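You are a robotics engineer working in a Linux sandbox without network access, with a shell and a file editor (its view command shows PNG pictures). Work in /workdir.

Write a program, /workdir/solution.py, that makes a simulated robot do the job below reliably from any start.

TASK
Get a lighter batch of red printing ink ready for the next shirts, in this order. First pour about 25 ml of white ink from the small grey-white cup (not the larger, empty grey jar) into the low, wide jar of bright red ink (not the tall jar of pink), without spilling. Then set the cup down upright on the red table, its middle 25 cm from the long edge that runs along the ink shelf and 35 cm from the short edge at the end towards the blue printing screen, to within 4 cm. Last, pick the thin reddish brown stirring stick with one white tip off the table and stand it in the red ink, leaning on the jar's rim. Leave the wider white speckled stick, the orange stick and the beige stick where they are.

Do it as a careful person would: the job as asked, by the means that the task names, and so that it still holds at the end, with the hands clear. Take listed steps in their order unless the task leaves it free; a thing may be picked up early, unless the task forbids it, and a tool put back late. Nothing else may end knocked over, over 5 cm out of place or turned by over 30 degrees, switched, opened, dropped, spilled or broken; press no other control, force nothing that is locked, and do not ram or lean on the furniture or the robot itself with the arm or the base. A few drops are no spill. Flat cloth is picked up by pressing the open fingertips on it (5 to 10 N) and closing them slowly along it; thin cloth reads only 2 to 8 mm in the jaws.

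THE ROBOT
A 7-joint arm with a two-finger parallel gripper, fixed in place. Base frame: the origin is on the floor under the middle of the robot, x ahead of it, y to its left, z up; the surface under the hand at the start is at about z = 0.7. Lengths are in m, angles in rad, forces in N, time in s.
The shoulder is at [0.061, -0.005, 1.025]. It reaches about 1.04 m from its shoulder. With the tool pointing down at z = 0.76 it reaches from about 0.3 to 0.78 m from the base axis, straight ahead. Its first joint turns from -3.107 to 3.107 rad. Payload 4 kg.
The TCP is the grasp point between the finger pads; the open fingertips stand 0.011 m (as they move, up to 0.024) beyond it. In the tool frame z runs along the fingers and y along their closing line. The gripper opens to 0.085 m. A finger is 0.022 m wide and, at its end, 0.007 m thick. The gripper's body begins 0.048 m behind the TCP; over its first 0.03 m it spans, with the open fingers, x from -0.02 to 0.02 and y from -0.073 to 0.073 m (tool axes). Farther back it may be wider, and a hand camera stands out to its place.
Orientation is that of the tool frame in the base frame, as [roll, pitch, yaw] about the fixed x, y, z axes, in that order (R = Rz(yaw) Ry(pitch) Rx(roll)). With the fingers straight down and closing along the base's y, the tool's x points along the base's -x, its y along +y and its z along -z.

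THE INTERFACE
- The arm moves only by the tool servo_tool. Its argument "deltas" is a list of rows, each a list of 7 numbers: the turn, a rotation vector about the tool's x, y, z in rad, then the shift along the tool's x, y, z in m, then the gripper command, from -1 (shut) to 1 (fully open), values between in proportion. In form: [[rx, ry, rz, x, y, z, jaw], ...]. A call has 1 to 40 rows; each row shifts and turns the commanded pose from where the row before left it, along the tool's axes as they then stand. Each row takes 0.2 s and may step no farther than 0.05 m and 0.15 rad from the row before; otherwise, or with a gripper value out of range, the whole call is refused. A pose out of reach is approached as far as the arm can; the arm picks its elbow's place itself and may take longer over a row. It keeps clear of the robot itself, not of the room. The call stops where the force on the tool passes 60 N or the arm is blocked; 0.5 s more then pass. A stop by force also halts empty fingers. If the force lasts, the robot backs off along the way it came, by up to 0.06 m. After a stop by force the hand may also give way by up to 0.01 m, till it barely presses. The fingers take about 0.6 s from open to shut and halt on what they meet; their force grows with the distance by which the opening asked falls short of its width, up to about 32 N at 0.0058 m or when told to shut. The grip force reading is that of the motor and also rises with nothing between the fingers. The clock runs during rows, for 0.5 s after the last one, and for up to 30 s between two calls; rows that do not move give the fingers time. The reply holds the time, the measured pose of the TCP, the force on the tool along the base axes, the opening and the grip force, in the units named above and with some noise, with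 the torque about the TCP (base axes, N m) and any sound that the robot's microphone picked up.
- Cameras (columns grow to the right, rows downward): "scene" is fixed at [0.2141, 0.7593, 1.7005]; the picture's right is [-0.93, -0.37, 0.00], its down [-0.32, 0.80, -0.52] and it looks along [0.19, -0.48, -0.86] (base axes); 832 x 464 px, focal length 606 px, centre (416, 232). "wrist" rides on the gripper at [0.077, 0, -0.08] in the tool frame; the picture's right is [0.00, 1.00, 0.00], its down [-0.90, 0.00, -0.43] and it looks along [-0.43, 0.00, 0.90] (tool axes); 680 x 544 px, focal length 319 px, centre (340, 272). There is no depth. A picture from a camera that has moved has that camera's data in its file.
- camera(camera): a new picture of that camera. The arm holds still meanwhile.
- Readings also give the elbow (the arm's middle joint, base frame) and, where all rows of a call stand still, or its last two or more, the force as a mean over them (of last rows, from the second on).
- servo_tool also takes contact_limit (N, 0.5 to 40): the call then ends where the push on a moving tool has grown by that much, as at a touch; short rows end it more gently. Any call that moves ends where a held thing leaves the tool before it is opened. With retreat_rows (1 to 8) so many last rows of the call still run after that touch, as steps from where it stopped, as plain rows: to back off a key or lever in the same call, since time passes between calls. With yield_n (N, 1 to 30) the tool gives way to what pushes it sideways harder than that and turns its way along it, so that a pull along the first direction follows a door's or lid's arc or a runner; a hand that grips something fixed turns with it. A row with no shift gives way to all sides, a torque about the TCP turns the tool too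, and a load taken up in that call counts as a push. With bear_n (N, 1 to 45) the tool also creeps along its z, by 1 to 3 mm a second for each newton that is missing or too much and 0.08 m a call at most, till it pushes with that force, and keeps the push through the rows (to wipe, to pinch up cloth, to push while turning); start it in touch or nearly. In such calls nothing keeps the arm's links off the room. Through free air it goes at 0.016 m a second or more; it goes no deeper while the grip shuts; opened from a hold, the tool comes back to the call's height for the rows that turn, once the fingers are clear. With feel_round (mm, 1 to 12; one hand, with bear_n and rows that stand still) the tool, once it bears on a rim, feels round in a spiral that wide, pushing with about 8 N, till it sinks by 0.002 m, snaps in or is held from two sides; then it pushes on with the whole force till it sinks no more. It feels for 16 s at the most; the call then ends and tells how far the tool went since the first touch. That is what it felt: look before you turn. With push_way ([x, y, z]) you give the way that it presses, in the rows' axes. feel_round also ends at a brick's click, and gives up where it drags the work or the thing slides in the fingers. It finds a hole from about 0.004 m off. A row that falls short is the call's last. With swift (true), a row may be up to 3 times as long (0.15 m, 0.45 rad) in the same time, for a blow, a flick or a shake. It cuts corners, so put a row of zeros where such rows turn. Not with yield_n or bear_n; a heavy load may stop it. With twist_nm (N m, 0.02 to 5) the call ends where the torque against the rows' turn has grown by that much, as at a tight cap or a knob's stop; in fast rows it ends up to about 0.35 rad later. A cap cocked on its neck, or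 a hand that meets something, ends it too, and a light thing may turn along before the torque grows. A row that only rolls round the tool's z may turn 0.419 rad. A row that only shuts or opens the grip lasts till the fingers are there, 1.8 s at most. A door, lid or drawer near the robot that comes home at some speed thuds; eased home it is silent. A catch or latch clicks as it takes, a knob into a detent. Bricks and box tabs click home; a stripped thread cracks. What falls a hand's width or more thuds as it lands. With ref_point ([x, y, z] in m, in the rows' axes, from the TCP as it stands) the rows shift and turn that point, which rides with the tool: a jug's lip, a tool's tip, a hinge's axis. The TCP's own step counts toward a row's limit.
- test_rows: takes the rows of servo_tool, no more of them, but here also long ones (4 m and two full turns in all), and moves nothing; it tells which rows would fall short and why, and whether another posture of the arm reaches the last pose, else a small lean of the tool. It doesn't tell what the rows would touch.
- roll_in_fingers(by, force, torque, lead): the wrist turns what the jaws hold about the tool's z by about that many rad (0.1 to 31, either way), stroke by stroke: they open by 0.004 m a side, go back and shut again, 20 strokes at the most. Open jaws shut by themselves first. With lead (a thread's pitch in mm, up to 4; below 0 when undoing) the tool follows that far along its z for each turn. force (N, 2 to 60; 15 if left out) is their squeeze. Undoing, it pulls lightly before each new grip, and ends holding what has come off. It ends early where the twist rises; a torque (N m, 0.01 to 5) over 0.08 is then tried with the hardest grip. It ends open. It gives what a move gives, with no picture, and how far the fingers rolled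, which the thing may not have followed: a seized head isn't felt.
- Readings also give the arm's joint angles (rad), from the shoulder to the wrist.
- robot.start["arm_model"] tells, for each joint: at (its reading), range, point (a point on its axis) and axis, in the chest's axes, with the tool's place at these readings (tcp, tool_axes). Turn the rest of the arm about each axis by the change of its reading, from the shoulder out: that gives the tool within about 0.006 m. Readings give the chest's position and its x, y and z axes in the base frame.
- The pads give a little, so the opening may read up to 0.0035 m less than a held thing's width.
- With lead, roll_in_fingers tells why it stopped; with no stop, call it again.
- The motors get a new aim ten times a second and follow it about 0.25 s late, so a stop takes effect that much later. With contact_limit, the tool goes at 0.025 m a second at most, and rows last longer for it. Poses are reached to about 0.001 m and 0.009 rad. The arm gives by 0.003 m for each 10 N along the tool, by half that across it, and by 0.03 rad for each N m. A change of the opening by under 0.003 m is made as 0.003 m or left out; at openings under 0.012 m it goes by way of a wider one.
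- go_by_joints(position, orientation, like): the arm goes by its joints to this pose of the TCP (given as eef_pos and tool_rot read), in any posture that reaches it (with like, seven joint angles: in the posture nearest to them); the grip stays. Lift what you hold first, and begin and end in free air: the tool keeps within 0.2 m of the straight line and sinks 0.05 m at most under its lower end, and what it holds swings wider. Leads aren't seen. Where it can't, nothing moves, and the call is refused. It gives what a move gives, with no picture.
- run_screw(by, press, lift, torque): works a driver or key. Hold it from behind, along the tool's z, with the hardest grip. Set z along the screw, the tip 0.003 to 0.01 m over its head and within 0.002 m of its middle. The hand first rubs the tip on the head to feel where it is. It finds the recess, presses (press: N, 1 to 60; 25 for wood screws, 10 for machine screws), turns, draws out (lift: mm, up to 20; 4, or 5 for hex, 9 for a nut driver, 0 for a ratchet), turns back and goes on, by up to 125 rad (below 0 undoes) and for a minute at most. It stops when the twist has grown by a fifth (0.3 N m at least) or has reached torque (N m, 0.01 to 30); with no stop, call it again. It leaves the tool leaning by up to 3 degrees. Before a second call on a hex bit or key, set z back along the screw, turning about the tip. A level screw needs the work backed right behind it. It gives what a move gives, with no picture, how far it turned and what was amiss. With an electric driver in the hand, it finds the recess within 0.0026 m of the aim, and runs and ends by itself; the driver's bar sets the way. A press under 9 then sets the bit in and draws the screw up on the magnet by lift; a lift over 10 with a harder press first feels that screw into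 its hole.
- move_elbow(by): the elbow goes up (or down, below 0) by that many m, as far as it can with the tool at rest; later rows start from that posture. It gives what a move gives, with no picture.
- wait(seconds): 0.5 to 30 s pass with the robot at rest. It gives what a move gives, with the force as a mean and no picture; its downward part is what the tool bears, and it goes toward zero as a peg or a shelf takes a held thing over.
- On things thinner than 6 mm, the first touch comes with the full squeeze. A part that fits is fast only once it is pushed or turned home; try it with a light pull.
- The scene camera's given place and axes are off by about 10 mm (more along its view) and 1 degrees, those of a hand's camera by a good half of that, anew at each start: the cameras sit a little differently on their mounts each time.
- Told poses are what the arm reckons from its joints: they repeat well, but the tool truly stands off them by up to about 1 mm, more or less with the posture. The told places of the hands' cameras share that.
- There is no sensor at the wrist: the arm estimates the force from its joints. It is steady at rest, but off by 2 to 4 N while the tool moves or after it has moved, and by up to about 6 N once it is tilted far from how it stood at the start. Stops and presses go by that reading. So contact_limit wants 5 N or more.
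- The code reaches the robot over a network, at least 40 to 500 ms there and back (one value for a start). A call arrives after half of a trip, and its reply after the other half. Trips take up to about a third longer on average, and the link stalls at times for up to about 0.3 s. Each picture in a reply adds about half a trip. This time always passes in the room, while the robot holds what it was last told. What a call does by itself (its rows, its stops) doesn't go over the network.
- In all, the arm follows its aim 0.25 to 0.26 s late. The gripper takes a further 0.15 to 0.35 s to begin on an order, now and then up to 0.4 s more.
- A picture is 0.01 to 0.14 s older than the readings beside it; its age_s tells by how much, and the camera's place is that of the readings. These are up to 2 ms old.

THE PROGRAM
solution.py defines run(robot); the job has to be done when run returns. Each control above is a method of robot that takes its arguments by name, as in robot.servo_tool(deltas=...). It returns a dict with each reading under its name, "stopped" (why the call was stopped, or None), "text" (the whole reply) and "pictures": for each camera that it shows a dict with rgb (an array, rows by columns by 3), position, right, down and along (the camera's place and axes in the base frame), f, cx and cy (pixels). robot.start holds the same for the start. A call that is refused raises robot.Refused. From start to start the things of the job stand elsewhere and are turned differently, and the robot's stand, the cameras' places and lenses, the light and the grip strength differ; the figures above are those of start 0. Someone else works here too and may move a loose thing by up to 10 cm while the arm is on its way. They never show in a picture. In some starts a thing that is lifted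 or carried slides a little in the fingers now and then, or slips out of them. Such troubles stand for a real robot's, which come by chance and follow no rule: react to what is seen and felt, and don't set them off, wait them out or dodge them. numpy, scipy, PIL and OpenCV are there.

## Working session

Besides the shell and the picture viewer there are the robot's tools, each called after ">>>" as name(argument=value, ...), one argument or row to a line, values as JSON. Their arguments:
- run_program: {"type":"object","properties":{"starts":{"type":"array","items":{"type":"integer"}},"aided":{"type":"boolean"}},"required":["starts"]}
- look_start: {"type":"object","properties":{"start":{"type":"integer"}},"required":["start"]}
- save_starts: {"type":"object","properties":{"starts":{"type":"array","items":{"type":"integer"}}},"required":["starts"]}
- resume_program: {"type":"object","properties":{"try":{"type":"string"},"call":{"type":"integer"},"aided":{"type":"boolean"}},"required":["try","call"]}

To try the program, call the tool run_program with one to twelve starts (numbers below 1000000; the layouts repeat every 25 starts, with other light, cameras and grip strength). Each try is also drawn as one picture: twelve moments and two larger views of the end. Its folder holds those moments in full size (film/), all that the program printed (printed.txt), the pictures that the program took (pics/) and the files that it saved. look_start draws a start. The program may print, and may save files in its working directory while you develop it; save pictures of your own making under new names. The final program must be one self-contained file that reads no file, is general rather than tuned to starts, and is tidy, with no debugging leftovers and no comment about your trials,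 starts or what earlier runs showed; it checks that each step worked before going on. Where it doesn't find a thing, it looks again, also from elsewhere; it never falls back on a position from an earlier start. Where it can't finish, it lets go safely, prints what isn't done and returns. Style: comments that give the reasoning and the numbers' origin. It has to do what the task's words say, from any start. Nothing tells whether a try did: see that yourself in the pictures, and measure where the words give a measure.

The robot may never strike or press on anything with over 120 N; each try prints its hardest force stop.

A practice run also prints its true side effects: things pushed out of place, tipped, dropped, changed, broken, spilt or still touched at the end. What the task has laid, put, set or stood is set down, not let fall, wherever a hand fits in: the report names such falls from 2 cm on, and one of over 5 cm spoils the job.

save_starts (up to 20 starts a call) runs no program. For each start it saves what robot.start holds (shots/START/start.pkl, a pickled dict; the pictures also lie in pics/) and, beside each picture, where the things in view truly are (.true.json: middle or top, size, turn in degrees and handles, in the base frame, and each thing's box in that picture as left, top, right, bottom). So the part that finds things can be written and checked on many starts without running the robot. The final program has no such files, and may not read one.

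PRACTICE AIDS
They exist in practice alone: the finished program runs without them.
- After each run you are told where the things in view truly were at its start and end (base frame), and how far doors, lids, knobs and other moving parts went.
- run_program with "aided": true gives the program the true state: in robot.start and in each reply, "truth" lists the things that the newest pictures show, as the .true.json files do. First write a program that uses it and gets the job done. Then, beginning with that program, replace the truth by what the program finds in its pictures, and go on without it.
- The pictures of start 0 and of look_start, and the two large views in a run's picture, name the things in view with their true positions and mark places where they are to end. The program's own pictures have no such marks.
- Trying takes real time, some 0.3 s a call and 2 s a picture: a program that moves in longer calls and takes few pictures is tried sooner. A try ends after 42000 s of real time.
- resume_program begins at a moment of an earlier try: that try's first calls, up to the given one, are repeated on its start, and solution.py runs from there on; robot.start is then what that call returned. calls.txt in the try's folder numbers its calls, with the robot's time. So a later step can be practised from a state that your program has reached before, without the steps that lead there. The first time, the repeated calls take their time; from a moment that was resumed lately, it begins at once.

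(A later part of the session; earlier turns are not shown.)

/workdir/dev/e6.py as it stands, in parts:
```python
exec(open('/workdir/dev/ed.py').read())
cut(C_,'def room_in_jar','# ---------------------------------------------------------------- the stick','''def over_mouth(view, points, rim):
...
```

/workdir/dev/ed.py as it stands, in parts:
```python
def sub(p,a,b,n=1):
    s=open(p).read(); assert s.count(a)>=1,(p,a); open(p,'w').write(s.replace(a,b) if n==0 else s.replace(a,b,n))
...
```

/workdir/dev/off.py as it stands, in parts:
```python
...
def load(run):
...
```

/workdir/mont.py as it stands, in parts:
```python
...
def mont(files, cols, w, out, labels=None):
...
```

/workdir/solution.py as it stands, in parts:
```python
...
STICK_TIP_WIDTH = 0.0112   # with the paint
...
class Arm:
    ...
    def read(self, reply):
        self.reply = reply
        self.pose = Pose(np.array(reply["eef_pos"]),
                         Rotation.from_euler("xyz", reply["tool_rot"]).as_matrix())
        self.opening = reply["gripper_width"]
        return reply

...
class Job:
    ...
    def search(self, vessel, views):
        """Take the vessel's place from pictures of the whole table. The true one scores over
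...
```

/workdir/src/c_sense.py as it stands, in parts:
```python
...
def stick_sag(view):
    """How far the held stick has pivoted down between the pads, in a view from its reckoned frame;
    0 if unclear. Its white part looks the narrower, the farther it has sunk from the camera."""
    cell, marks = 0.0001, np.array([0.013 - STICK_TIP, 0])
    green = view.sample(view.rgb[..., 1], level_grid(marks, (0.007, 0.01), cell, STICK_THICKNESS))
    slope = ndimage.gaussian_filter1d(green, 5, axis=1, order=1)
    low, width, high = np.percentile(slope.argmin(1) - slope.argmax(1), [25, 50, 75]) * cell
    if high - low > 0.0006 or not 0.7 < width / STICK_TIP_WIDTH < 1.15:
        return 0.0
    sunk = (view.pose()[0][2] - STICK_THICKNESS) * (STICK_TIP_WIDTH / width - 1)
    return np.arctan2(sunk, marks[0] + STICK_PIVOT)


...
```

```bash
cd /workdir && cat src/d_arm.py && sed -n 1,300p src/e_job.py
```

```text
# ---------------------------------------------------------------- the arm

# The hand, its camera and the wrist as balls (x, y, z, radius) in the tool's frame.
HAND = np.array(
    [(x, side * y, z, r) for side in (-1, 1) for x, y, z, r in (
        (0, 0.047, 0, 0.013), (0, 0.048, -0.018, 0.014), (0, 0.054, -0.04, 0.02),
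        (0, 0.05, -0.065, 0.025), (0.058, 0.028, -0.16, 0.03))]
    + [(0, 0, -0.08, 0.036), (0, 0, -0.115, 0.042), (0.08, 0, -0.09, 0.033), (0.055, 0, -0.125, 0.03)]
    + [(0, 0, z, 0.05) for z in (-0.16, -0.21, -0.26, -0.31)])
CAMERA = np.array([0.077, 0, -0.08])
CAMERA_LEAN = rad(25.5)        # the camera looks straight down when the tool leans by this much
FULL_OPENING = 0.085


class Arm:
    """Moves the tool along poses of the base frame, and takes the hand's pictures."""

    def __init__(self, robot):
        self.robot = robot
        self.jaw = 1.0
        self.mount = np.zeros(6)
        self.read(robot.start)
        model, chest = robot.start["arm_model"], np.array(robot.start["chest position"])
        points = np.array(model["point"])
        self.shoulder = chest + points[1]
        self.hand_length = np.linalg.norm(points[5] - model["tcp"])

    def read(self, reply):
        self.reply = reply
        self.pose = Pose(np.array(reply["eef_pos"]),
                         Rotation.from_euler("xyz", reply["tool_rot"]).as_matrix())
        self.opening = reply["gripper_width"]
        return reply

    def rows(self, poses, step, angle, start=None):
        """Rows through these poses, from the measured pose unless `start` tells the commanded one."""
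        path = [start or self.pose] + between([start or self.pose, *poses], step, angle)
        steps = [relative(end, start) for start, end in zip(path, path[1:])]
        return [[*Rotation.from_matrix(s.axes).as_rotvec().tolist(), *s.place.tolist(), self.jaw]
                for s in steps]

    def run_rows(self, rows, **options):
        """Why the rows ended early; None if they all ran."""
        for first in range(0, len(rows), 40):
            reply = self.read(self.robot.servo_tool(deltas=rows[first:first + 40], **options))
            if reply["stopped"] or "out of reach" in reply["text"]:
                return reply["stopped"] or "out of reach"
        return None

    def move(self, poses, step=0.02, angle=0.1, start=None):
        """Move through free air; a row of 0.2 s covers `step` and `angle` at the most."""
        reason = self.run_rows(self.rows(poses, step, angle, start))
        if reason:
            raise Retry(f"the arm did not get there ({reason})")

    def feel(self, poses, force=10, step=0.005):
        """Move slowly, and stop at a touch; True if there was one. The force reading wanders
        by up to 4 N while the arm moves, so the limit has to lie above that."""
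        reason = self.run_rows(self.rows(poses, step, 0.05), contact_limit=force)
        if reason and "force" not in reason:
            raise Retry(f"the arm did not get there ({reason})")
        return bool(reason)

    def rise(self, z):
        """Straight up to this height, or as far as the arm reaches."""
        if self.pose.place[2] < z - 0.005:
            self.run_rows(self.rows([raised(self.pose, z)], 0.02, 0.1))

    def reaches(self, poses):
        rows = self.rows(poses, 1.0, 0.6)
        try:
            return "every row is in reach" in self.robot.test_rows(deltas=rows)["text"]
        except self.robot.Refused:
            return False

    def stretch(self, poses):
        """How far the wrist leaves the range in which the elbow is comfortably bent."""
        spans = np.array([np.linalg.norm(p.place - self.hand_length * p.axes[:, 2] - self.shoulder)
                          for p in poses])
        return max(0, spans.max() - 0.66, 0.33 - spans.min())

    def sweep(self, start, end):
        """Poses from `start` to `end` on an arc round the base. The hand turns so that its
        camera passes on the far side, because the last joint's stop lies on the near side."""
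        azimuths = np.array([bearing(start.place), bearing(end.place)])
        azimuths[1] = azimuths[0] + wrap(azimuths[1] - azimuths[0])
        ways = np.array([way_of(start), way_of(end)])
        wound = np.array([np.clip(self.reply["joint angles"][6], -1, 1), 0])
        swing = np.diff(azimuths + wound + wrap(ways - azimuths - wound))[0]
        around = azimuths[1] - azimuths[0]
        unswung = Pose(turn(-around * UP) @ end.place, turn(-swing * UP) @ end.axes)
        rest = Rotation.from_matrix(unswung.axes @ start.axes.T).as_rotvec()
        count = int(max(abs(swing), abs(around), np.linalg.norm(rest)) / 0.5) + 1
        return [Pose(turn(s * around * UP) @ (start.place + s * (unswung.place - start.place)),
                     turn(s * swing * UP) @ turn(s * rest) @ start.axes)
                for s in np.arange(count + 1) / count]

    def jump(self, pose):
        """Go to `pose` by the joints, with the elbow up and the wrist unwound; False if the arm
        cannot. The tool may sink by 5 cm on the way, so this is for high over the table."""
        azimuth = bearing(pose.place)
        like = [azimuth, 0.3, 0, 1.5, 0, 1.1, wrap(way_of(pose) - azimuth)]
        try:
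            reply = self.robot.go_by_joints(
                position=pose.place.tolist(), like=np.array(like).tolist(),
                orientation=Rotation.from_matrix(pose.axes).as_euler("xyz").tolist())
        except self.robot.Refused:
            return False
        return not self.read(reply)["stopped"]

    def grip(self, opening):
        self.jaw = 2 * opening / FULL_OPENING - 1
        self.run_rows([[0] * 6 + [self.jaw]])
        self.wait(0.5)

    def wait(self, seconds):
        return self.read(self.robot.wait(seconds=seconds))

    def view(self, picture):
        view = View(picture, self.mount)
        hide_hand(view, *self.pose, self.opening)
        return view

    def look(self):
        return self.view(self.robot.camera(camera="wrist")["pictures"]["wrist"])


# ---------------------------------------------------------------- the job

CLEAR_Z = TABLE_Z + 0.29       # 7 cm over the tallest things on the table
# Leaning by 40 degrees, the palm stays behind the cup, and the hand ends as far the other
# way when the cup is tipped. The pads sit just under the rim.
GRASP_LEAN = rad(40)
GRASP_DEPTH = 0.021
CARRY_HEIGHT = 0.11            # clears the red jar by 2.5 cm
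SIDES = rad([0, -20, 20, -40, 40])
LIP_AHEAD = 0.01               # of the jar's middle; thick ink falls straight down or creeps back
LOOK_TILT = rad(55)            # bares the upper wall; 160 ml would just reach the lip
ROCK = rad(8)                  # a paste that has set starts again after about 5 degrees
LIP_GAP = 0.018                # between the tipped cup and the jar's rim
SHED = rad([24, 12])           # back from the pouring tilt: too flat to pour, and the lip is still lowest

# What the hand may hold, as balls (x, y, z, radius) in its own frame. The cup's frame sits in
# the middle of its rim, the stick's under the end of its white tip, which may sag by 2 cm.
STICK = "stick"
BALLS = {CUP: np.array([(*(0.034 * heading(a) - depth * UP), 0.008)
                        for a in rad(np.arange(0, 360, 30.0)) for depth in (0.007, 0.047, 0.087)]),
         STICK: np.array([(-s, 0, sag * (s / STICK_PIVOT - 1), 0.007)
                          for s in np.linspace(0.005, 0.21, 15) for sag in (0, 0.02)])}


class Job:
    def __init__(self, robot):
        self.robot = robot
        self.arm = Arm(robot)
        self.views = []            # pictures with an empty hand
        self.rims = {}             # vessel: the middle of its rim, as last seen standing
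        self.stick = None          # its frame, as last seen lying
        self.stick_home = None     # the same, as first seen
        self.by_its_end = False    # whether the fingers have it where they need it for the jar
        self.stick_way = None      # the bearing of its foot, once it has been over the jar
        self.load = None           # CUP, STICK or None
        self.hold = None           # the tool's pose in the load's frame
        self.taken_from = None     # the load's frame when the fingers closed on it
        self.misses = []           # places where a close look did not show the vessel sought
        self.fill = None           # ml of white ink before the cup was first tipped
        self.tipped = False
        self.poured = False
        self.steeper = {PASTE: 0, RUNNY: 0}        # added to the tilt after too little ran out

    # ------------------------------------------------------------ looking

    def look(self):
        view = self.arm.look()
        if self.load is CUP:
            rim, axes = self.load_pose()
            view.hide(rim + 1.08 * CUP.radius * heading(rad(np.arange(0, 360, 15.0))) @ axes.T)
        elif self.load is None:
            self.views.append(view)
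        return view

    def look_from(self, poses):
        """A picture from the first of these high poses that the arm can get to."""
        self.arm.rise(CLEAR_Z)
        for pose in poses:
            if self.load and self.arm.reaches(self.route(pose)):
                self.travel(pose)
                return self.look()
            if not self.load and self.arm.jump(pose):
                return self.look()
        raise Retry("the arm cannot get to a place to look from")

    def look_towards(self, azimuth, lean=GRASP_LEAN):
        """A wide picture from half way out; a held cup stays upright. Far to the side the arm
        meets its own stand, so there the hand turns instead."""
        return self.look_from([Pose(at_height(0.49 * heading(share * azimuth), TABLE_Z + 0.49),
                                    tool_axes(azimuth, lean)) for share in (1, 0.8, 0.6, 0.4)])

    def fan(self):
        """Three pictures that cover the table between them."""
        return [self.look_towards(self.towards_table + aside) for aside in rad([-35, 0, 35])]

    def look_at(self, target, swing=0.0, beyond=0.0, height=0.4):
        """A close picture with an empty hand, turned by `swing` from straight outward. The
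        camera stands `beyond` the target, or as near to that as the arm reaches with ease."""
        outward, way = heading(bearing(target)), bearing(target) + swing
        camera = at_height(target, TABLE_Z + height) + beyond * heading(way)
        options = []
        for back in np.arange(-0.09, 0.16, 0.015):
            axes = tool_axes(way - swing * max(back, 0) / 0.3, CAMERA_LEAN + np.arctan2(back, 0.3))
            pose = Pose(camera - back * outward - axes @ CAMERA, axes)
            options.append((self.arm.stretch([pose]) + 0.1 * abs(back), back, pose))
        return self.look_from([pose for *_, pose in sorted(options)])

    def search(self, vessel, views):
        """Take the vessel's place from pictures of the whole table. The true one scores over
        0.45, and other jars under it; a place that has let a close look down ranks lower."""
        found = [(score - 0.15 * sum(level_distance(place, miss) < 0.04 for miss in self.misses), *place)
                 for score, place in rim_candidates(views, vessel, self.table.middle, self.table.half,
                                                    self.table.axes) if score > 0.3]
        if found:
            self.rims[vessel] = np.array(max(found)[1:])
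        return bool(found)

    def search_again(self, vessel):
        """The fixed camera adds the table's near edge, which the fingers hide from the hand's."""
        views = self.fan() + [View(self.robot.camera(camera="scene")["pictures"]["scene"], np.zeros(6))]
        if not self.search(vessel, views):
            raise Retry(f"the {vessel.name} does not stand anywhere in view")

    def see(self, vessel, view):
        """Take the vessel's place from this picture; how far it is from the last, None if unseen."""
        rim = find_rim(view, vessel, self.rims[vessel])
        if rim is None:
            return None
        moved = level_distance(rim.middle, self.rims[vessel])
        self.rims[vessel] = rim.middle
        return moved

    def confirm(self, vessel, within):
        """Look from where the hand is whether the vessel still stands where the plan has it."""
        moved = self.see(vessel, self.look())
        if moved is None or moved > within:
            raise Retry(f"the {vessel.name} is not where it was")

    def confirm_jar(self):
        """The same with a full hand, which has to search by itself if the jar is out of sight."""
        moved = self.see(JAR, self.look())
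        if moved is None:
            self.search_again(JAR)
        if moved is None or moved > 0.01:
            raise Retry("the red jar is not where it was")

    def locate(self, vessel):
        """A fresh fix on the vessel from above, with an empty hand; returns the picture."""
        for swing in rad([0, 40, -40]):
            view = self.look_at(self.rims[vessel], swing)
            if self.see(vessel, view) is not None:
                return view
            self.misses.append(self.rims[vessel])
            self.search_again(vessel)
        raise Retry(f"the {vessel.name}'s rim cannot be made out")

    def survey(self):
        start = self.robot.start["pictures"]
        scene = View(start["scene"], np.zeros(6))
        self.views = self.views or [self.arm.view(start["wrist"])]
        try:
            self.towards_table = Table([scene, *self.views]).direction
        except Retry:
            self.towards_table = bearing(self.arm.pose.place)
        self.fan()
        self.table = Table(self.views)
        self.towards_table = bearing(self.table.middle)
        for vessel in (CUP, JAR):
            if not self.search(vessel, [scene, *self.views]):
                self.search_again(vessel)
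        self.calibrate()
        self.find_spot()
        for swing in rad([-45, 45]):
            self.look_at(self.spot, swing, beyond=0.08)
        self.room = Room(self.table, self.views, [(rim, v.radius) for v, rim in self.rims.items()])
        self.search_stick(self.views[::-1])

    def calibrate(self):
        """Solve for the hand camera's mounting error from views all round both vessels."""
        for vessel in (JAR, CUP):
            self.locate(vessel)
            for swing in rad([-60, 0, 60]):
                self.see(vessel, self.look_at(self.rims[vessel], swing, beyond=0.07))
        sightings = {vessel: list(filter(None, (find_rim(view, vessel, rim, 0.03) for view in self.views)))
                     for vessel, rim in self.rims.items()}
        # Sightings from before a vessel was moved do not fit in; the worst go one by one.
        while min(map(len, sightings.values())) >= 3:
            mount, circles, misses = solve_mount(sightings)
            vessel = max(misses, key=lambda v: max(misses[v]))
            if max(misses[vessel]) < 0.0008:
                self.arm.mount[:] = mount
                self.rims = circles
                return
            del sightings[vessel][np.argmax(misses[vessel])]
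        del self.views[1:]
        raise Retry("the views of the cup and the jar do not agree")

    def find_spot(self):
        """Where the cup is to stand. The shelf lies along the edge away from the robot."""
        table = self.table = Table(self.views)
        end = table.screen_end(self.views)
        for side in (1, -1, 0.7, -0.7):
            if not end:
                corner = table.point(side * (table.half[0] + 0.25), table.half[1])
                end = table.screen_end([self.look_towards(bearing(corner), rad(65))])
        if not end:
            raise Retry("the blue printing screen is not in view")
        for axis, side, aim in ((0, end, (end, 0)), (1, 1, (-0.3 * end, 1))):
            if not table.settle_edge(self.views, axis, side):
                self.look_at(table.point(*table.half * aim), beyond=-0.2, height=0.5)
                if not table.settle_edge(self.views, axis, side):
                    raise Retry("the table's edges cannot be made out")
        self.spot = table.point(end * (table.half[0] + TABLE_HANDLE - FROM_SCREEN_EDGE),
                                table.half[1] - FROM_SHELF_EDGE)

    # ------------------------------------------------------------ planning

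    def load_pose(self):
        axes = self.arm.pose.axes @ self.hold.axes.T
        return Pose(self.arm.pose.place - axes @ self.hold.place, axes)

    def carrying(self, place, axes):
        """The tool's pose that puts the load's frame here."""
        return Pose(place + axes @ self.hold.place, axes @ self.hold.axes)

    def clearance(self, poses, target=None):
        """The least gap between the hand or its load and the things around, along these poses.
        The load may come as near to `target` as it likes, and so may an empty hand."""
        parts = [(HAND, None if self.load else target)]
        if self.load:
            own = BALLS[self.load]
            parts.append((np.column_stack([(own[:, :3] - self.hold.place) @ self.hold.axes, own[:, 3]]), target))
        path, gaps = poses[:1] + between(poses, 0.02, 0.15), []
        for balls, allowed in parts:
            points = np.array([pose.place + balls[:, :3] @ pose.axes.T for pose in path])
            gaps += [(self.room.gap(points) - balls[:, 3]).min()]
            gaps += [(vessel_gap(points, vessel, rim) - balls[:, 3]).min()
                     for vessel, rim in self.rims.items() if vessel not in (allowed, self.load)]
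        return min(gaps)

    def route(self, goal):
        """Up, across at the lowest height that is clear, and down: what is carried low falls little."""
        for level in TABLE_Z + np.array([0, 0.19, 0.23, 0.27, 0.31, 0.36]):
            across = self.arm.sweep(raised(self.arm.pose, level), raised(goal, level))
            if self.clearance(across) > 0.015:
                break
        return across + [goal]

    def choose(self, options, what, target=None):
        """Of (cost, poses, label) options, the one with room to spare that the arm can follow.
        More than 3 cm of room gains nothing; costs are in the same measure."""
        ranked = []
        for cost, poses, label in options:
            stretch = self.arm.stretch(poses)
            room = self.clearance(poses, target) if stretch < 0.07 else -1
            if room > 0:
                ranked.append((cost + stretch / 2 - min(room, 0.03), len(ranked), poses, label))
        for *_, poses, label in sorted(ranked)[:40]:
            if self.arm.reaches(self.route(poses[0]) + poses[1:]):
                return poses, label
        raise Retry(f"there is no room or no reach to {what}")

    @staticmethod
    def ways(place):
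        """Bearings for the hand at this place, each with a small cost for being turned aside."""
        return [(0.006 * swing ** 2, bearing(place) + swing) for swing in rad(np.arange(-140, 141, 10.0))]

    def travel(self, goal):
        self.arm.move(self.route(goal))

    # ------------------------------------------------------------ holding and letting go

    def close_on(self, load, frame, opening):
        self.arm.grip(opening)
        self.load, self.hold, self.taken_from = load, relative(self.arm.pose, frame), frame

    def holds(self):
        """Whether the jaws squeeze something; empty ones shut to a reading of 0."""
        return self.load is not None and self.arm.opening > 0.0005 and self.arm.reply["gripper_force"] > 8

    def let_go(self):
        """Open, draw the fingers back along themselves, and go up."""
        if self.load is CUP:
            self.rims[CUP] = at_height(self.load_pose().place, TABLE_Z + CUP.height)
        self.load = None
        self.arm.grip(min(self.arm.opening + 0.02, FULL_OPENING))
        if self.arm.pose.place[2] < CLEAR_Z - 0.05:
            back = shifted(self.arm.pose, -0.05 * self.arm.pose.axes[:, 2])
            self.arm.run_rows(self.arm.rows([back], 0.008, 0.1))
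            self.arm.rise(CLEAR_Z)
        if self.arm.pose.place[2] < CLEAR_Z - 0.02:
            # A hand that leans far back runs into its wrist's stop, so it straightens as it goes on.
            upright = Pose(at_height(self.arm.pose.place, CLEAR_Z), tool_axes(way_of(self.arm.pose), 0))
            self.arm.run_rows(self.arm.rows([upright], 0.02, 0.1))
        self.arm.grip(FULL_OPENING)

    def put_back(self):
        """Set the load down where it was taken, or else where the hand is."""
        rest = shifted(self.carrying(*self.taken_from), -0.005 * UP)
        try:
            self.travel(shifted(rest, 0.035 * UP))
            self.arm.feel([rest], 6, 0.003)
        except Retry:
            down = Pose(at_height(self.arm.pose.place, rest.place[2]), self.arm.pose.axes)
            self.arm.run_rows(self.arm.rows([down], 0.005, 0.1), contact_limit=6)
        self.let_go()

    def recover(self):
        """Get to where any step can start afresh: with the load held high, or the hand clear."""
        self.arm.wait(1)
        if self.holds():
            self.arm.rise(self.carrying(*self.taken_from).place[2] + CARRY_HEIGHT)
        else:
            self.let_go()

    # ------------------------------------------------------------ the cup

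    @staticmethod
```

```bash
cd /workdir && sed -n 300,640p src/e_job.py
```

```text
    @staticmethod
    def grasp_poses(rim, way):
        """Above, behind and at the grasp, and lifted. The way in is level, so that the cup's
        round wall meets the pads gently if it is off the middle."""
        grasp = Pose(rim - GRASP_DEPTH * UP, tool_axes(way, GRASP_LEAN))
        behind = shifted(grasp, -0.035 * heading(way))
        return [shifted(behind, CARRY_HEIGHT * UP), behind, grasp, shifted(grasp, CARRY_HEIGHT * UP)]

    def take_cup(self):
        self.locate(CUP)
        options = [(cost, self.grasp_poses(self.rims[CUP], way), way) for cost, way in self.ways(self.rims[CUP])]
        (above, behind, *_), way = self.choose(options, "take the cup", CUP)
        self.travel(above)
        self.confirm(CUP, 0.006)
        if self.arm.feel([behind]):
            raise Retry("the hand met something beside the cup")
        self.confirm(CUP, 0.006)
        _, behind, grasp, lifted = self.grasp_poses(self.rims[CUP], way)
        if self.arm.feel([behind, grasp]):
            raise Retry("the fingers met the cup")
        self.close_on(CUP, Pose(self.rims[CUP], turn(way * UP)), 0)
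        self.check_cup()
        self.arm.move([lifted], step=0.01)
        self.check_cup()

    def check_cup(self):
        """Measure how the upright cup sits in the fingers; returns its ml of ink, None if unclear."""
        if not self.holds():
            raise Retry("the cup is not in the fingers")
        cup, ml = seat_of_cup(self.arm.look(), self.load_pose(), ink_level)
        if cup is None:
            self.put_back()
            raise Retry("the cup does not sit in the fingers as it should")
        self.hold = relative(self.arm.pose, cup)
        if ml and not self.tipped:
            # A jolt leaves ink on the wall, which can only make the level look too high.
            self.fill = min(ml, self.fill or ml)
        return ml

    def cup_hangs_low(self):
        """A slide takes up to 7 mm of the grip at once, and the pads need about 5 mm."""
        return self.load is CUP and -self.hold.place[2] < 0.013

    def pour_poses(self, way, side, tilts):
        """The cup tipped about its lip, which stays over the jar, as low as its wall or foot allows."""
        towards = heading(way + side)
        poses = []
        for tilt in tilts:
            tip = tipped(way + side, tilt)
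            rise = max(0, min(CUP.height * np.cos(tilt), (JAR.radius + LIP_AHEAD) / np.tan(tilt + 1e-6)))
            lip = self.rims[JAR] + (rise + LIP_GAP) * UP + LIP_AHEAD * towards
            poses.append(self.carrying(lip - CUP.radius * tip @ towards, tip @ turn(way * UP)))
        return poses

    def before_jar(self, way):
        """From here the camera sees the whole jar over the upright cup."""
        place = at_height(self.rims[JAR] - 0.14 * heading(way), TABLE_Z + CUP.height + CARRY_HEIGHT)
        return self.carrying(place, turn(way * UP))

    def reach_jar(self):
        """Bring the cup in front of the jar. Returns the hand's bearing, and how far aside from
        it the cup is to tip: that keeps the wrist nearer to the robot if the jar stands far out."""
        options = [(cost + 0.01 * abs(side),
                    [self.before_jar(way)] + self.pour_poses(way, side, rad(np.arange(0, 91, 15.0))),
                    (way, side))
                   for cost, way in self.ways(self.rims[JAR]) for side in SIDES]
        poses, plan = self.choose(options, "pour", JAR)
        self.travel(poses[0])
        self.check_cup()
        if self.cup_hangs_low():
            raise Retry("the cup has slid too far down in the fingers")
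        self.confirm_jar()
        return plan

    def cup_tilt(self):
        return np.arccos(min(self.load_pose().axes[2, 2], 1))

    def tip(self, plan, *tilts):
        """Tip the cup to each of these tilts in turn, without a pause."""
        stops = [self.cup_tilt(), *tilts]
        path = [tilt for start, end in zip(stops, stops[1:])
                for tilt in np.linspace(start, end, int(abs(end - start) / 0.12) + 2)[1:]]
        self.arm.move(self.pour_poses(*plan, path), step=0.03, angle=0.14)

    def watch_pour(self):
        """A picture over the tipped cup, which has to be in the fingers and over the jar."""
        view = self.look()
        if not self.holds():
            raise Retry("the cup is not in the fingers")
        if jar_match(view, self.rims[JAR]) < 0.55:
            raise Retry("the red jar is not where it was")
        return view

    def check_tipped_cup(self, view):
        """Measure how the cup sits: its weight may swing it back between the pads. Returns the
        kind of ink, None if unclear."""
        reckoned = self.load_pose()
        # After one tipping the ink lies lower at the back, by about as much as the dose.
        level = self.fill - DOSE_ML * self.tipped
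        cup, ink = seat_of_cup(view, reckoned, lambda *seen: ink_mark(*seen, level))
        if cup:
            # The marks on the wall are good to half a degree, so less than one is no swing.
            swung = cup.axes[:, 2] @ reckoned.axes[:, 2] < np.cos(rad(1))
            self.hold = relative(self.arm.pose, Pose(cup.place, cup.axes if swung else reckoned.axes))
        return ink

    def drain(self, plan, tilt):
        """Hold the cup at this tilt until it has given what it will; True if ink was seen to run.
        A paste that rests behind the lip sets, so the cup is rocked back a little after each look,
        and twice as far in a second round if that has not started it."""
        self.tip(plan, tilt - rad(1.5))
        for rock in (ROCK, 2 * ROCK):
            began, ran = self.arm.reply["t"], False
            for _ in range(3):
                view = self.watch_pour()
                self.check_tipped_cup(view)
                # Unless it sinks into the red, the dose spreads over a tenth of the jar's mouth.
                ran |= ink_runs_over(view, self.load_pose()) or white_share(view, self.rims[JAR]) > 0.035
                self.tip(plan, tilt - rock, tilt)
            if ran:
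                self.arm.wait(max(began + DRAIN_TIME - self.arm.reply["t"], 0.5))
                return True
        return False

    def shed(self, plan, tilt):
        """A few ml cling to the outside of the lip, and would creep down to the cup's foot and on
        to the table. A paste flows only while it is kept moving, so they are rocked off over the jar."""
        for _ in range(4):
            self.tip(plan, *np.tile(tilt - SHED, 4))
            self.watch_pour()

    def pour(self):
        """The tilt alone decides how much stays in the cup, so a second go does not double the dose."""
        if self.poured:
            return
        if self.cup_hangs_low():
            self.put_back()
        if self.load is not CUP:
            self.take_cup()
        plan = self.reach_jar()
        if not self.fill:
            raise Retry("the white ink's level cannot be made out")
        keep = self.fill - DOSE_ML
        try:
            self.tip(plan, LOOK_TILT)
            ink = self.check_tipped_cup(self.watch_pour()) or self.check_tipped_cup(self.watch_pour()) or PASTE
            if self.cup_hangs_low():
                raise Retry("the cup has slid too far down in the fingers")
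            tilt = ink.tilt + ink.per_ml * (110 - keep) + self.steeper[ink]
            self.poured = self.drain(plan, tilt)
            self.shed(plan, tilt)
        finally:
            self.tipped = True
            self.tip(plan, 0)
        short = 0 if self.poured else DOSE_ML / 2
        if ink is RUNNY:
            # It lies level again at once, and can be measured to about 5 ml.
            self.arm.wait(2)
            short = (self.check_cup() or keep + short) - keep
        self.poured = short < 8
        if not self.poured:
            self.steeper[ink] += ink.per_ml * (short - 3)
            raise Retry("too little ink has run out")

    def cup_down_poses(self, spot, way):
        standing = self.carrying(at_height(spot, TABLE_Z + CUP.height), turn(way * UP))
        return [shifted(standing, CARRY_HEIGHT * UP), standing, shifted(standing, -0.05 * standing.axes[:, 2])]

    def cup_stands_on_spot(self):
        self.locate(CUP)
        return level_distance(self.rims[CUP], self.spot) < 0.025

    def set_cup_down(self):
        if self.load is not CUP:
            if self.cup_stands_on_spot():
                return
            self.take_cup()
        # The spot is given to within 4 cm; a third of that may be spent on keeping clear.
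        spots = [self.spot, *(self.spot + 0.013 * heading(rad(np.arange(0, 360, 60.0))))]
        options = [(cost + level_distance(spot, self.spot) / 2, self.cup_down_poses(spot, way), (spot, way))
                   for spot in spots for cost, way in self.ways(spot)]
        (above, standing, _), plan = self.choose(options, "set the cup down")
        self.travel(above)
        self.check_cup()
        self.arm.move([shifted(self.cup_down_poses(*plan)[1], 0.02 * UP)], step=0.015)
        self.check_cup()
        standing = self.cup_down_poses(*plan)[1]
        if not self.arm.feel([shifted(standing, 0.01 * UP), shifted(standing, -0.012 * UP)], 6, 0.003):
            raise Retry("the table did not take the cup")
        self.let_go()
        if not self.cup_stands_on_spot():
            raise Retry("the cup does not stand on its spot")

    # ------------------------------------------------------------ the stick

    def search_stick(self, views):
        """Take the stick's place from the first of these pictures that shows it on the table."""
        for view in views:
            view.hide(self.rims[JAR] + JAR.radius * heading(rad(np.arange(0, 360, 15.0))))
            self.stick = find_stick(view, self.table)
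            if self.stick:
                return True
        return False

    def roam(self):
        """Pictures of the whole table, then from other sides, in case a finger or a jar hid something."""
        yield from self.fan()
        for swing in rad([-50, 50, 0]):
            for target in (self.rims[JAR], self.spot):
                yield self.look_at(target, swing, beyond=-0.1)

    def locate_stick(self):
        """A fresh fix on the stick from above; it is searched for if it is not where it last lay."""
        for _ in range(2):
            if not self.stick and not self.search_stick(self.roam()):
                break
            if self.search_stick([self.look_at(self.stick.place - 0.06 * self.stick.axes[:, 0])]):
                return
        raise Retry("the stick does not lie anywhere in view")

    def take_stick(self):
        """By its brown end if there is room for the hand, or else wherever there is."""
        self.locate_stick()
        stick, way = self.stick, bearing(self.stick.axes[:, 0])
        self.stick_home = self.stick_home or stick
        grips = [(0, STICK_GRIP, way)] + [(0.05 + 0.1 * abs(grip - STICK_LENGTH / 2), grip, way + flip)
                                          for grip in np.arange(0.03, 0.19, 0.01) for flip in (0, np.pi)]
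        options = [(cost, [Pose(stick.place - grip * heading(way) + height * UP, tool_axes(hand_way, 0))
                           for height in (0.15, 0.04, 0.02)], cost == 0)
                   for cost, grip, hand_way in grips]
        (above, ready, low), self.by_its_end = self.choose(options, "take the stick")
        self.arm.grip(0.03)
        self.travel(above)
        self.arm.move([ready], step=0.015)
        # Once the stick has been at the jar, it may have no white left to go by.
        if self.by_its_end and self.stick_way is None and not stick_lies_at(self.arm.look(), stick):
            raise Retry("the stick is not where it was")
        # The stick is only 4 mm thick, so the fingers close along the table's felt height.
        if not self.arm.feel([shifted(low, -0.01 * UP)], 7, 0.003):
            raise Retry("the fingers did not reach the table")
        self.close_on(STICK, stick, 0)
        if not STICK_THICKNESS / 2 < self.arm.opening < STICK_WIDTH + 0.004:
            self.let_go()
        else:
            self.arm.move([above], step=0.01)
        if not self.holds():
            raise Retry("the stick is not in the fingers")

    def lay_stick_clear(self):
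        """Lay it where it first lay. Crosswise to the arm, it suits the hand either way round."""
        middle = self.stick_home.place - STICK_LENGTH / 2 * self.stick_home.axes[:, 0]
        frames = [Pose(middle + STICK_LENGTH / 2 * heading(way), turn(way * UP))
                  for way in bearing(middle) + rad([-90, 90])]
        self.stick = self.taken_from = min(frames, key=lambda frame: level_distance(frame.place, self.rims[JAR]))
        self.put_back()

    def check_stick(self):
        """Measure how the stick sits in the fingers. The pads hold only its 4 mm of edge, so a
        stick that has sagged and then meets the jar's floor too early may spring out of them."""
        if not self.holds():
            raise Retry("the stick is not in the fingers")
        frame = self.load_pose()
        swing = turn(stick_sag(self.arm.look().seen_from(frame)) * frame.axes[:, 1])
        reach = STICK_PIVOT * frame.axes[:, 0]
        self.hold = relative(self.arm.pose, Pose(frame.place - reach + swing @ reach, swing @ frame.axes))

    def stick_poses(self, way, roll):
        """Level over the jar, where the camera sees it; sloping as it is to rest, with the tip over
        the mouth; sunk to 5 mm over the jar's floor and rim; the hand drawn back."""
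        def pose(forward, up, slope):
            axes = tipped(way, slope) @ turn(way * UP) @ turn([roll, 0, 0])
            return self.carrying(self.rims[JAR] + forward * heading(way) + up * UP, axes)

        rest = pose(STICK_FOOT, JAR_FLOOR - JAR.height + 0.005, STICK_SLOPE)
        return [pose(0.11, 0.07, 0), pose(STICK_FOOT, 0.03, STICK_SLOPE), rest,
                shifted(rest, -0.05 * rest.axes[:, 2])]

    def stick_leans(self):
        return self.stick_way is not None and stick_leans_in(self.locate(JAR), self.rims[JAR], self.stick_way)

    def stand_stick(self):
        if self.load is not STICK:
            if self.stick_leans():
                return
            self.take_stick()
        if not self.by_its_end:
            self.lay_stick_clear()
            raise Retry("the stick had to be laid in the open first")
        options = [(0.2 * cost + 0.02 * abs(roll), self.stick_poses(way, roll), (way, roll))
                   for cost, way in self.ways(self.rims[JAR]) for roll in rad([0, -20, 20, -35, 35])]
        poses, plan = self.choose(options, "stand the stick in the jar", JAR)
        self.travel(poses[0])
        self.confirm_jar()
        self.check_stick()
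        self.stick_way = plan[0]
        self.arm.move([self.stick_poses(*plan)[1]])
        self.check_stick()
        rest = self.stick_poses(*plan)[2]
        self.arm.move([shifted(rest, 0.025 * UP)], step=0.01)
        self.arm.feel([rest], 7, 0.003)
        self.let_go()
        if not self.stick_leans():
            raise Retry("the stick is not seen leaning in the jar")

    # ------------------------------------------------------------ all of it

    def attempt(self, step):
        """Run a step until it works. Each step starts from what the hand holds and sees."""
        for _ in range(8):
            try:
                return step()
            except Retry as trouble:
                reason = str(trouble)
                print(f"Setback: {reason}.")
                self.recover()
        raise GiveUp(reason)


def run(robot):
    job = Job(robot)
    steps = [(job.survey, "finding the things"), (job.pour, "pouring the white ink"),
             (job.set_cup_down, "setting the cup down"), (job.stand_stick, "standing the stick in the ink")]
    try:
        while steps:
            job.attempt(steps[0][0])
            del steps[0]
    except (GiveUp, Retry, robot.Refused) as trouble:
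        print(f"Stopped: {trouble}. Not done: {', '.join(name for _, name in steps)}.")
        if job.load:
            job.put_back()
```

```bash
cd /workdir && cat mk.sh && cat dev/ed.py && python3 - <<'EOF'
exec(open('dev/ed.py').read())
sub('src/c_sense.py', "not 0.7 < width / STICK_TIP_WIDTH < 1.15:", "not 0.7 < width / STICK_TIP_WIDTH < 1:")
EOF
./mk.sh && python3 - <<'EOF'
import ast,re
src=open('solution.py').read()
t=ast.parse(src)
names=set()
for n in ast.walk(t):
    if isinstance(n,(ast.FunctionDef,ast.ClassDef)): names.add(n.name)
for n in t.body:
    if isinstance(n,ast.Assign):
        for x in n.targets:
            if isinstance(x,ast.Name): names.add(x.id)
for nm in sorted(names):
    c=len(re.findall(r'\b'+nm+r'\b',src))
    if c<2: print('unused',nm)
attrs=set(re.findall(r'self\.(\w+)\s*=',src))
for a in attrs:
    if len(re.findall(r'\.'+a+r'\b',src))<2: print('attr',a)
print(max(len(l) for l in src.splitlines()), sum(len(l)>110 for l in src.splitlines()), len(src.splitlines()))
print([l for l in src.splitlines() if re.search(r'print\(|open\(|truth|trial|start \d',l)])
EOF
python3 -m pyflakes solution.py 2>&1 | head
```

```text
#!/bin/bash
# mk.sh [extra dev files]: build solution.py
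cd /workdir; cat src/*.py "$@" > solution.py; python -m py_compile solution.py && wc -l solution.py
def sub(p,a,b,n=1):
    s=open(p).read(); assert s.count(a)>=1,(p,a); open(p,'w').write(s.replace(a,b) if n==0 else s.replace(a,b,n))
def cut(p,a,b,new):
    s=open(p).read(); i=s.index(a); j=s.index(b,i) if b else len(s); open(p,'w').write(s[:i]+new+s[j:])
A_,B_,C_,D_,E_=['/workdir/src/'+n for n in ('a_head.py','b_view.py','c_sense.py','d_arm.py','e_job.py')]
1451 solution.py
113 7 1451
['        trial = middle + shift @ free', '        return np.linalg.norm((view.cast(pixels, trial[2]) - trial)[:, :2], axis=1) - radius', '                print(f"Setback: {reason}.")', '        print(f"Stopped: {trouble}. Not done: {\', \'.join(name for _, name in steps)}.")']
python3.13: No module named pyflakes
```

>>> run_program(
  starts=[13,14,15,16],
)

```text
start 13: the program ran to its end; ended at 213 s after 104 calls; force stops 0; side effects: none; picture: runs/038_start13/film.png
truly, at the start (base frame, m): white mixing cup middle [0.265, 0.705, 0.747], turned 54.0 degrees; red ink jar middle [0.518, 0.571, 0.743], turned 76.0 degrees; folding table top [0.474, 0.474, 0.7], turned -45.0 degrees; stirring stick middle [0.546, 0.249, 0.702], turned -45.0 degrees
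truly, at the end (base frame, m): white mixing cup middle [0.665, 0.495, 0.747], turned 22.0 degrees; red ink jar middle [0.518, 0.571, 0.743], turned 76.0 degrees; folding table top [0.474, 0.474, 0.7], turned -45.0 degrees; stirring stick middle [0.483, 0.586, 0.776], turned -120.0 degrees; red jar top [0.518, 0.571, 0.704], turned 76.0 degrees; stirring stick middle [0.637, 0.718, 0.811], turned 179.0 degrees; green jar middle [0.636, 0.703, 0.78], turned -45.0 degrees; pink jar middle [0.54, 0.761, 0.778], turned -45.0 degrees; blue jar middle [0.738, 0.66, 0.778], turned -45.0 degrees; stirring stick middle [0.775, 0.554, 0.757], turned -86.0 degrees; empty grey jar middle [0.338, 0.854, 0.766], turned -45.0 degrees; yellow mixing cup middle [0.818, 0.558, 0.729], turned -45.0 degrees; paper sheet middle [0.186, 0.571, 0.7], its own corners [[0.096, 0.491, 0.7], [0.246, 0.467, 0.7], [0.276, 0.651, 0.7], [0.125, 0.674, 0.7]], 100% lying open; sponge middle [0.168, 0.571, 0.718]; oil pouch middle [0.809, 0.339, 0.802], turned -45.0 degrees
truly, parts that move: sprayer trigger turns from 0 (shut) to 20 (open) degrees: -0 at the start, -0 to -0 on the way, -0 at the end

start 14: the program ran to its end; ended at 248 s after 119 calls; force stops 0; side effects: none; picture: runs/038_start14/film.png
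truly, at the start (base frame, m): white mixing cup middle [0.529, 0.577, 0.747], turned 54.0 degrees; red ink jar middle [0.591, 0.467, 0.743], turned 44.0 degrees; folding table top [0.544, 0.403, 0.7], turned -45.0 degrees; stirring stick middle [0.617, 0.179, 0.702], turned -45.0 degrees
truly, at the end (base frame, m): white mixing cup middle [0.734, 0.408, 0.747], turned 74.0 degrees; red ink jar middle [0.591, 0.467, 0.743], turned 44.0 degrees; folding table top [0.544, 0.403, 0.7], turned -45.0 degrees; stirring stick middle [0.557, 0.485, 0.777], turned -126.0 degrees; red jar top [0.591, 0.467, 0.704], turned 44.0 degrees; stirring stick middle [0.707, 0.648, 0.811], turned 179.0 degrees; green jar middle [0.707, 0.632, 0.78], turned -45.0 degrees; pink jar middle [0.611, 0.69, 0.778], turned -45.0 degrees; blue jar middle [0.808, 0.589, 0.778], turned -45.0 degrees; stirring stick middle [0.846, 0.484, 0.757], turned -86.0 degrees; oil pouch middle [0.88, 0.269, 0.802], turned -45.0 degrees; yellow mixing cup middle [0.889, 0.488, 0.729], turned -45.0 degrees; paper sheet middle [0.256, 0.5, 0.7], its own corners [[0.167, 0.42, 0.7], [0.317, 0.396, 0.7], [0.346, 0.58, 0.7], [0.196, 0.604, 0.7]], 100% lying open; sponge middle [0.238, 0.5, 0.718]; empty grey jar middle [0.408, 0.784, 0.766], turned -45.0 degrees
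Setback: the stick is not where it was.

start 15: the program ran to its end; ended at 294 s after 139 calls; force stops 0; side effects: none; picture: runs/038_start15/film.png
truly, at the start (base frame, m): white mixing cup middle [0.366, 0.366, 0.747], turned -26.0 degrees; red ink jar middle [0.469, 0.543, 0.743], turned 123.0 degrees; folding table top [0.474, 0.403, 0.7], turned -45.0 degrees; stirring stick middle [0.546, 0.179, 0.702], turned -45.0 degrees; sponge middle [0.167, 0.5, 0.718]; paper sheet middle [0.186, 0.5, 0.7], its own corners [[0.096, 0.42, 0.7], [0.246, 0.396, 0.7], [0.275, 0.58, 0.7], [0.125, 0.604, 0.7]], 100% lying open; open mixing tub middle [0.081, 0.682, 0.748], turned -45.0 degrees; flat stick middle [-0.003, 0.659, 0.702], turned 46.0 degrees
truly, at the end (base frame, m): white mixing cup middle [0.655, 0.41, 0.747], turned -11.0 degrees; red ink jar middle [0.469, 0.543, 0.743], turned 123.0 degrees; folding table top [0.474, 0.403, 0.7], turned -45.0 degrees; stirring stick middle [0.434, 0.557, 0.776], turned -111.0 degrees; red jar top [0.469, 0.543, 0.704], turned 123.0 degrees; stirring stick middle [0.637, 0.648, 0.811], turned 179.0 degrees; pink jar middle [0.54, 0.69, 0.778], turned -45.0 degrees; green jar middle [0.636, 0.632, 0.78], turned -45.0 degrees; empty grey jar middle [0.338, 0.784, 0.766], turned -45.0 degrees; blue jar middle [0.737, 0.589, 0.778], turned -45.0 degrees; sponge middle [0.167, 0.5, 0.718]; paper sheet middle [0.186, 0.5, 0.7], its own corners [[0.096, 0.42, 0.7], [0.246, 0.396, 0.7], [0.275, 0.58, 0.7], [0.125, 0.604, 0.7]], 100% lying open; stirring stick middle [0.775, 0.484, 0.757], turned -86.0 degrees
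Setback: the arm did not get there (stopped in row 5: the held thing left the tool; the commanded pose is now the measured one).
Setback: the stick is not where it was.

start 16: the program ran to its end; ended at 227 s after 119 calls; force stops 0; side effects: none; picture: runs/038_start16/film.png
truly, at the start (base frame, m): white mixing cup middle [0.263, 0.296, 0.747], turned -152.0 degrees; red ink jar middle [0.354, 0.513, 0.743], turned 63.0 degrees; folding table top [0.403, 0.332, 0.7], turned -45.0 degrees; stirring stick middle [0.476, 0.108, 0.702], turned -45.0 degrees; red jar top [0.354, 0.513, 0.704], turned 63.0 degrees
truly, at the end (base frame, m): white mixing cup middle [0.585, 0.335, 0.747], turned -104.0 degrees; red ink jar middle [0.354, 0.513, 0.743], turned 63.0 degrees; folding table top [0.403, 0.332, 0.7], turned -45.0 degrees; stirring stick middle [0.32, 0.53, 0.776], turned -115.0 degrees; red jar top [0.354, 0.513, 0.704], turned 63.0 degrees; pink jar middle [0.47, 0.619, 0.778], turned -45.0 degrees; stirring stick middle [0.566, 0.577, 0.811], turned 179.0 degrees; green jar middle [0.566, 0.561, 0.78], turned -45.0 degrees; empty grey jar middle [0.267, 0.713, 0.766], turned -45.0 degrees; sponge middle [0.097, 0.429, 0.718]; paper sheet middle [0.115, 0.429, 0.7], its own corners [[0.026, 0.349, 0.7], [0.176, 0.325, 0.7], [0.205, 0.509, 0.7], [0.055, 0.533, 0.7]], 100% lying open; blue jar middle [0.667, 0.518, 0.778], turned -45.0 degrees; open mixing tub middle [0.011, 0.612, 0.748], turned -45.0 degrees; stirring stick middle [0.704, 0.413, 0.757], turned -86.0 degrees
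Setback: the stick is not where it was.
```

```bash
cd /workdir && ls runs/038_start13 runs/038_start13/pics | head -120 && cat mont.py 2>/dev/null || find . -name mont.py
```

```text
runs/038_start13:
calls.txt
film
film.png
pics
printed.txt
solution.py

runs/038_start13/pics:
000_scene.json
000_scene.png
000_wrist.json
000_wrist.png
003_wrist.json
003_wrist.png
005_wrist.json
005_wrist.png
008_wrist.json
008_wrist.png
010_wrist.json
010_wrist.png
013_wrist.json
013_wrist.png
016_wrist.json
016_wrist.png
018_wrist.json
018_wrist.png
021_wrist.json
021_wrist.png
023_wrist.json
023_wrist.png
026_wrist.json
026_wrist.png
029_wrist.json
029_wrist.png
032_wrist.json
032_wrist.png
035_wrist.json
035_wrist.png
038_wrist.json
038_wrist.png
041_wrist.json
041_wrist.png
044_wrist.json
044_wrist.png
049_wrist.json
049_wrist.png
051_wrist.json
051_wrist.png
055_wrist.json
055_wrist.png
056_wrist.json
056_wrist.png
058_wrist.json
058_wrist.png
061_wrist.json
061_wrist.png
063_wrist.json
063_wrist.png
065_wrist.json
065_wrist.png
071_wrist.json
071_wrist.png
073_wrist.json
073_wrist.png
076_wrist.json
076_wrist.png
078_wrist.json
078_wrist.png
083_wrist.json
083_wrist.png
085_wrist.json
085_wrist.png
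096_wrist.json
096_wrist.png
098_wrist.json
098_wrist.png
105_wrist.json
105_wrist.png
114_wrist.json
114_wrist.png
115_wrist.json
115_wrist.png
117_wrist.json
117_wrist.png
129_wrist.json
129_wrist.png
import sys, cv2, numpy as np, json
def mont(files, cols, w, out, labels=None):
    ims=[]
    for i,f in enumerate(files):
        im=cv2.imread(f) if isinstance(f,str) else f
        s=w/im.shape[1]
        im=cv2.resize(im,None,fx=s,fy=s,interpolation=cv2.INTER_AREA if s<1 else cv2.INTER_CUBIC)
        cv2.putText(im,str(labels[i]) if labels is not None else str(i),(5,22),0,0.7,(0,255,255),2)
        ims.append(im)
    h=max(i.shape[0] for i in ims)
    ims=[np.pad(i,((0,h-i.shape[0]),(0,w-i.shape[1]),(0,0))) for i in ims]
    while len(ims)%cols: ims.append(np.zeros_like(ims[0]))
    cv2.imwrite(out,np.vstack([np.hstack(ims[i:i+cols]) for i in range(0,len(ims),cols)]))
```

View /workdir/runs/038_start13/film.png

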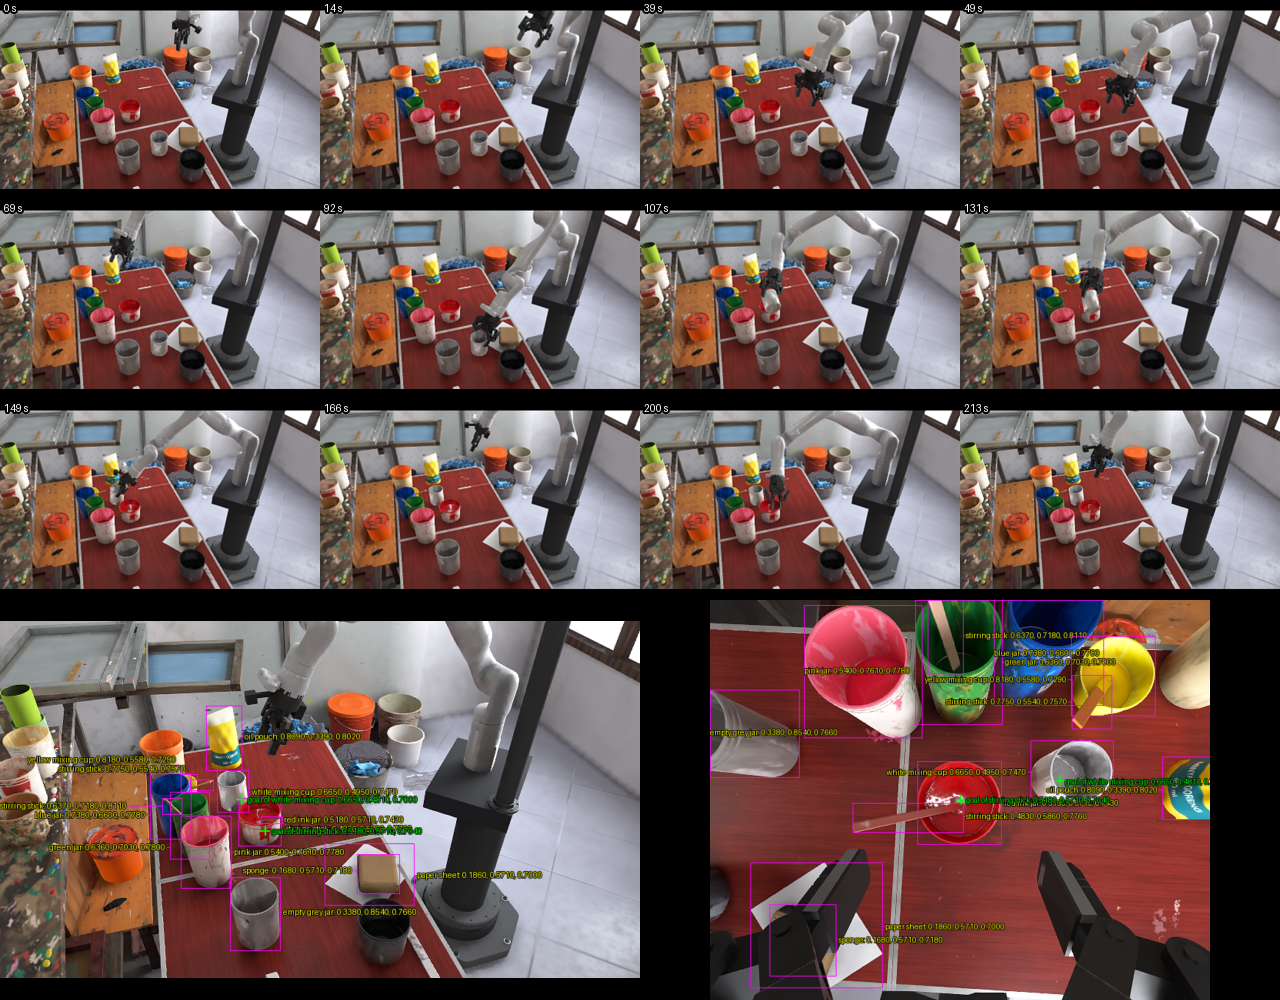

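```bash
cd /workdir && cat > t120.py <<'EOF'
# t120.py  RUN:cupx,cupy,jarx,jary ... : close-ups of cup foot and jar at the end
import sys,glob,json,cv2,numpy as np
from mont import mont
def proj(j,p):
    j=j if 'position' in j else j[list(j)[0]]
    d=np.array(p)-j['position']; z=d@j['along']
    return np.array([j['cx']+j['f']*(d@j['right'])/z, j['cy']+j['f']*(d@j['down'])/z]),z
def crop(f,p,half):
    j=json.load(open(f[:-4]+'.json')); c,z=proj(j,p); r=int(half*j['f']/z)
    im=cv2.copyMakeBorder(cv2.imread(f),400,400,400,400,0); x,y=(c+400).astype(int)
    if not(r<x<im.shape[1]-r and r<y<im.shape[0]-r): return np.zeros((50,50,3),np.uint8)
    return im[y-r:y+r,x-r:x+r].copy()
ims=[];lab=[]
for a in sys.argv[1:]:
    run,v=a.split(':'); cx,cy,jx,jy=map(float,v.split(','))
    fs=sorted(glob.glob(f'runs/{run}/pics/*_wrist.png'))
    js=[json.load(open(f[:-4]+'.json')) for f in fs]
    top=[f for f,j in zip(fs,js) if np.hypot(j['position'][0]-cx,j['position'][1]-cy)<0.2 and j['position'][2]>1.05 and j['along'][2]<-0.85]
    half=fs[len(fs)//2]
    top=[f for f in top if f>half]
    ims+=[crop(top[0],[cx,cy,0.72],0.11),crop(fs[-1],[cx,cy,0.72],0.11),crop(fs[-1],[jx,jy,0.76],0.15)]
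    lab+=[run.split('start')[1]]*3
mont(ims,6,270,'v/m.png',lab)
EOF
cat runs/038_start13/pics/129_wrist.json | head -c 600; python3 t120.py 038_start13:.665,.495,.518,.571 038_start14:.734,.408,.591,.467 038_start15:.655,.41,.469,.543 038_start16:.585,.335,.354,.513; grep -n "left the tool" -B3 -A3 runs/038_start15/calls.txt | head -20
```

```text
{"position": [0.517, 0.5683, 1.1005], "right": [0.7394, -0.6733, -0.0022], "down": [-0.6733, -0.7394, -0.0021], "along": [-0.0002, 0.0029, -1.0], "f": 318.9, "cx": 340.0, "cy": 272.0, "age_s": 0.042}
```

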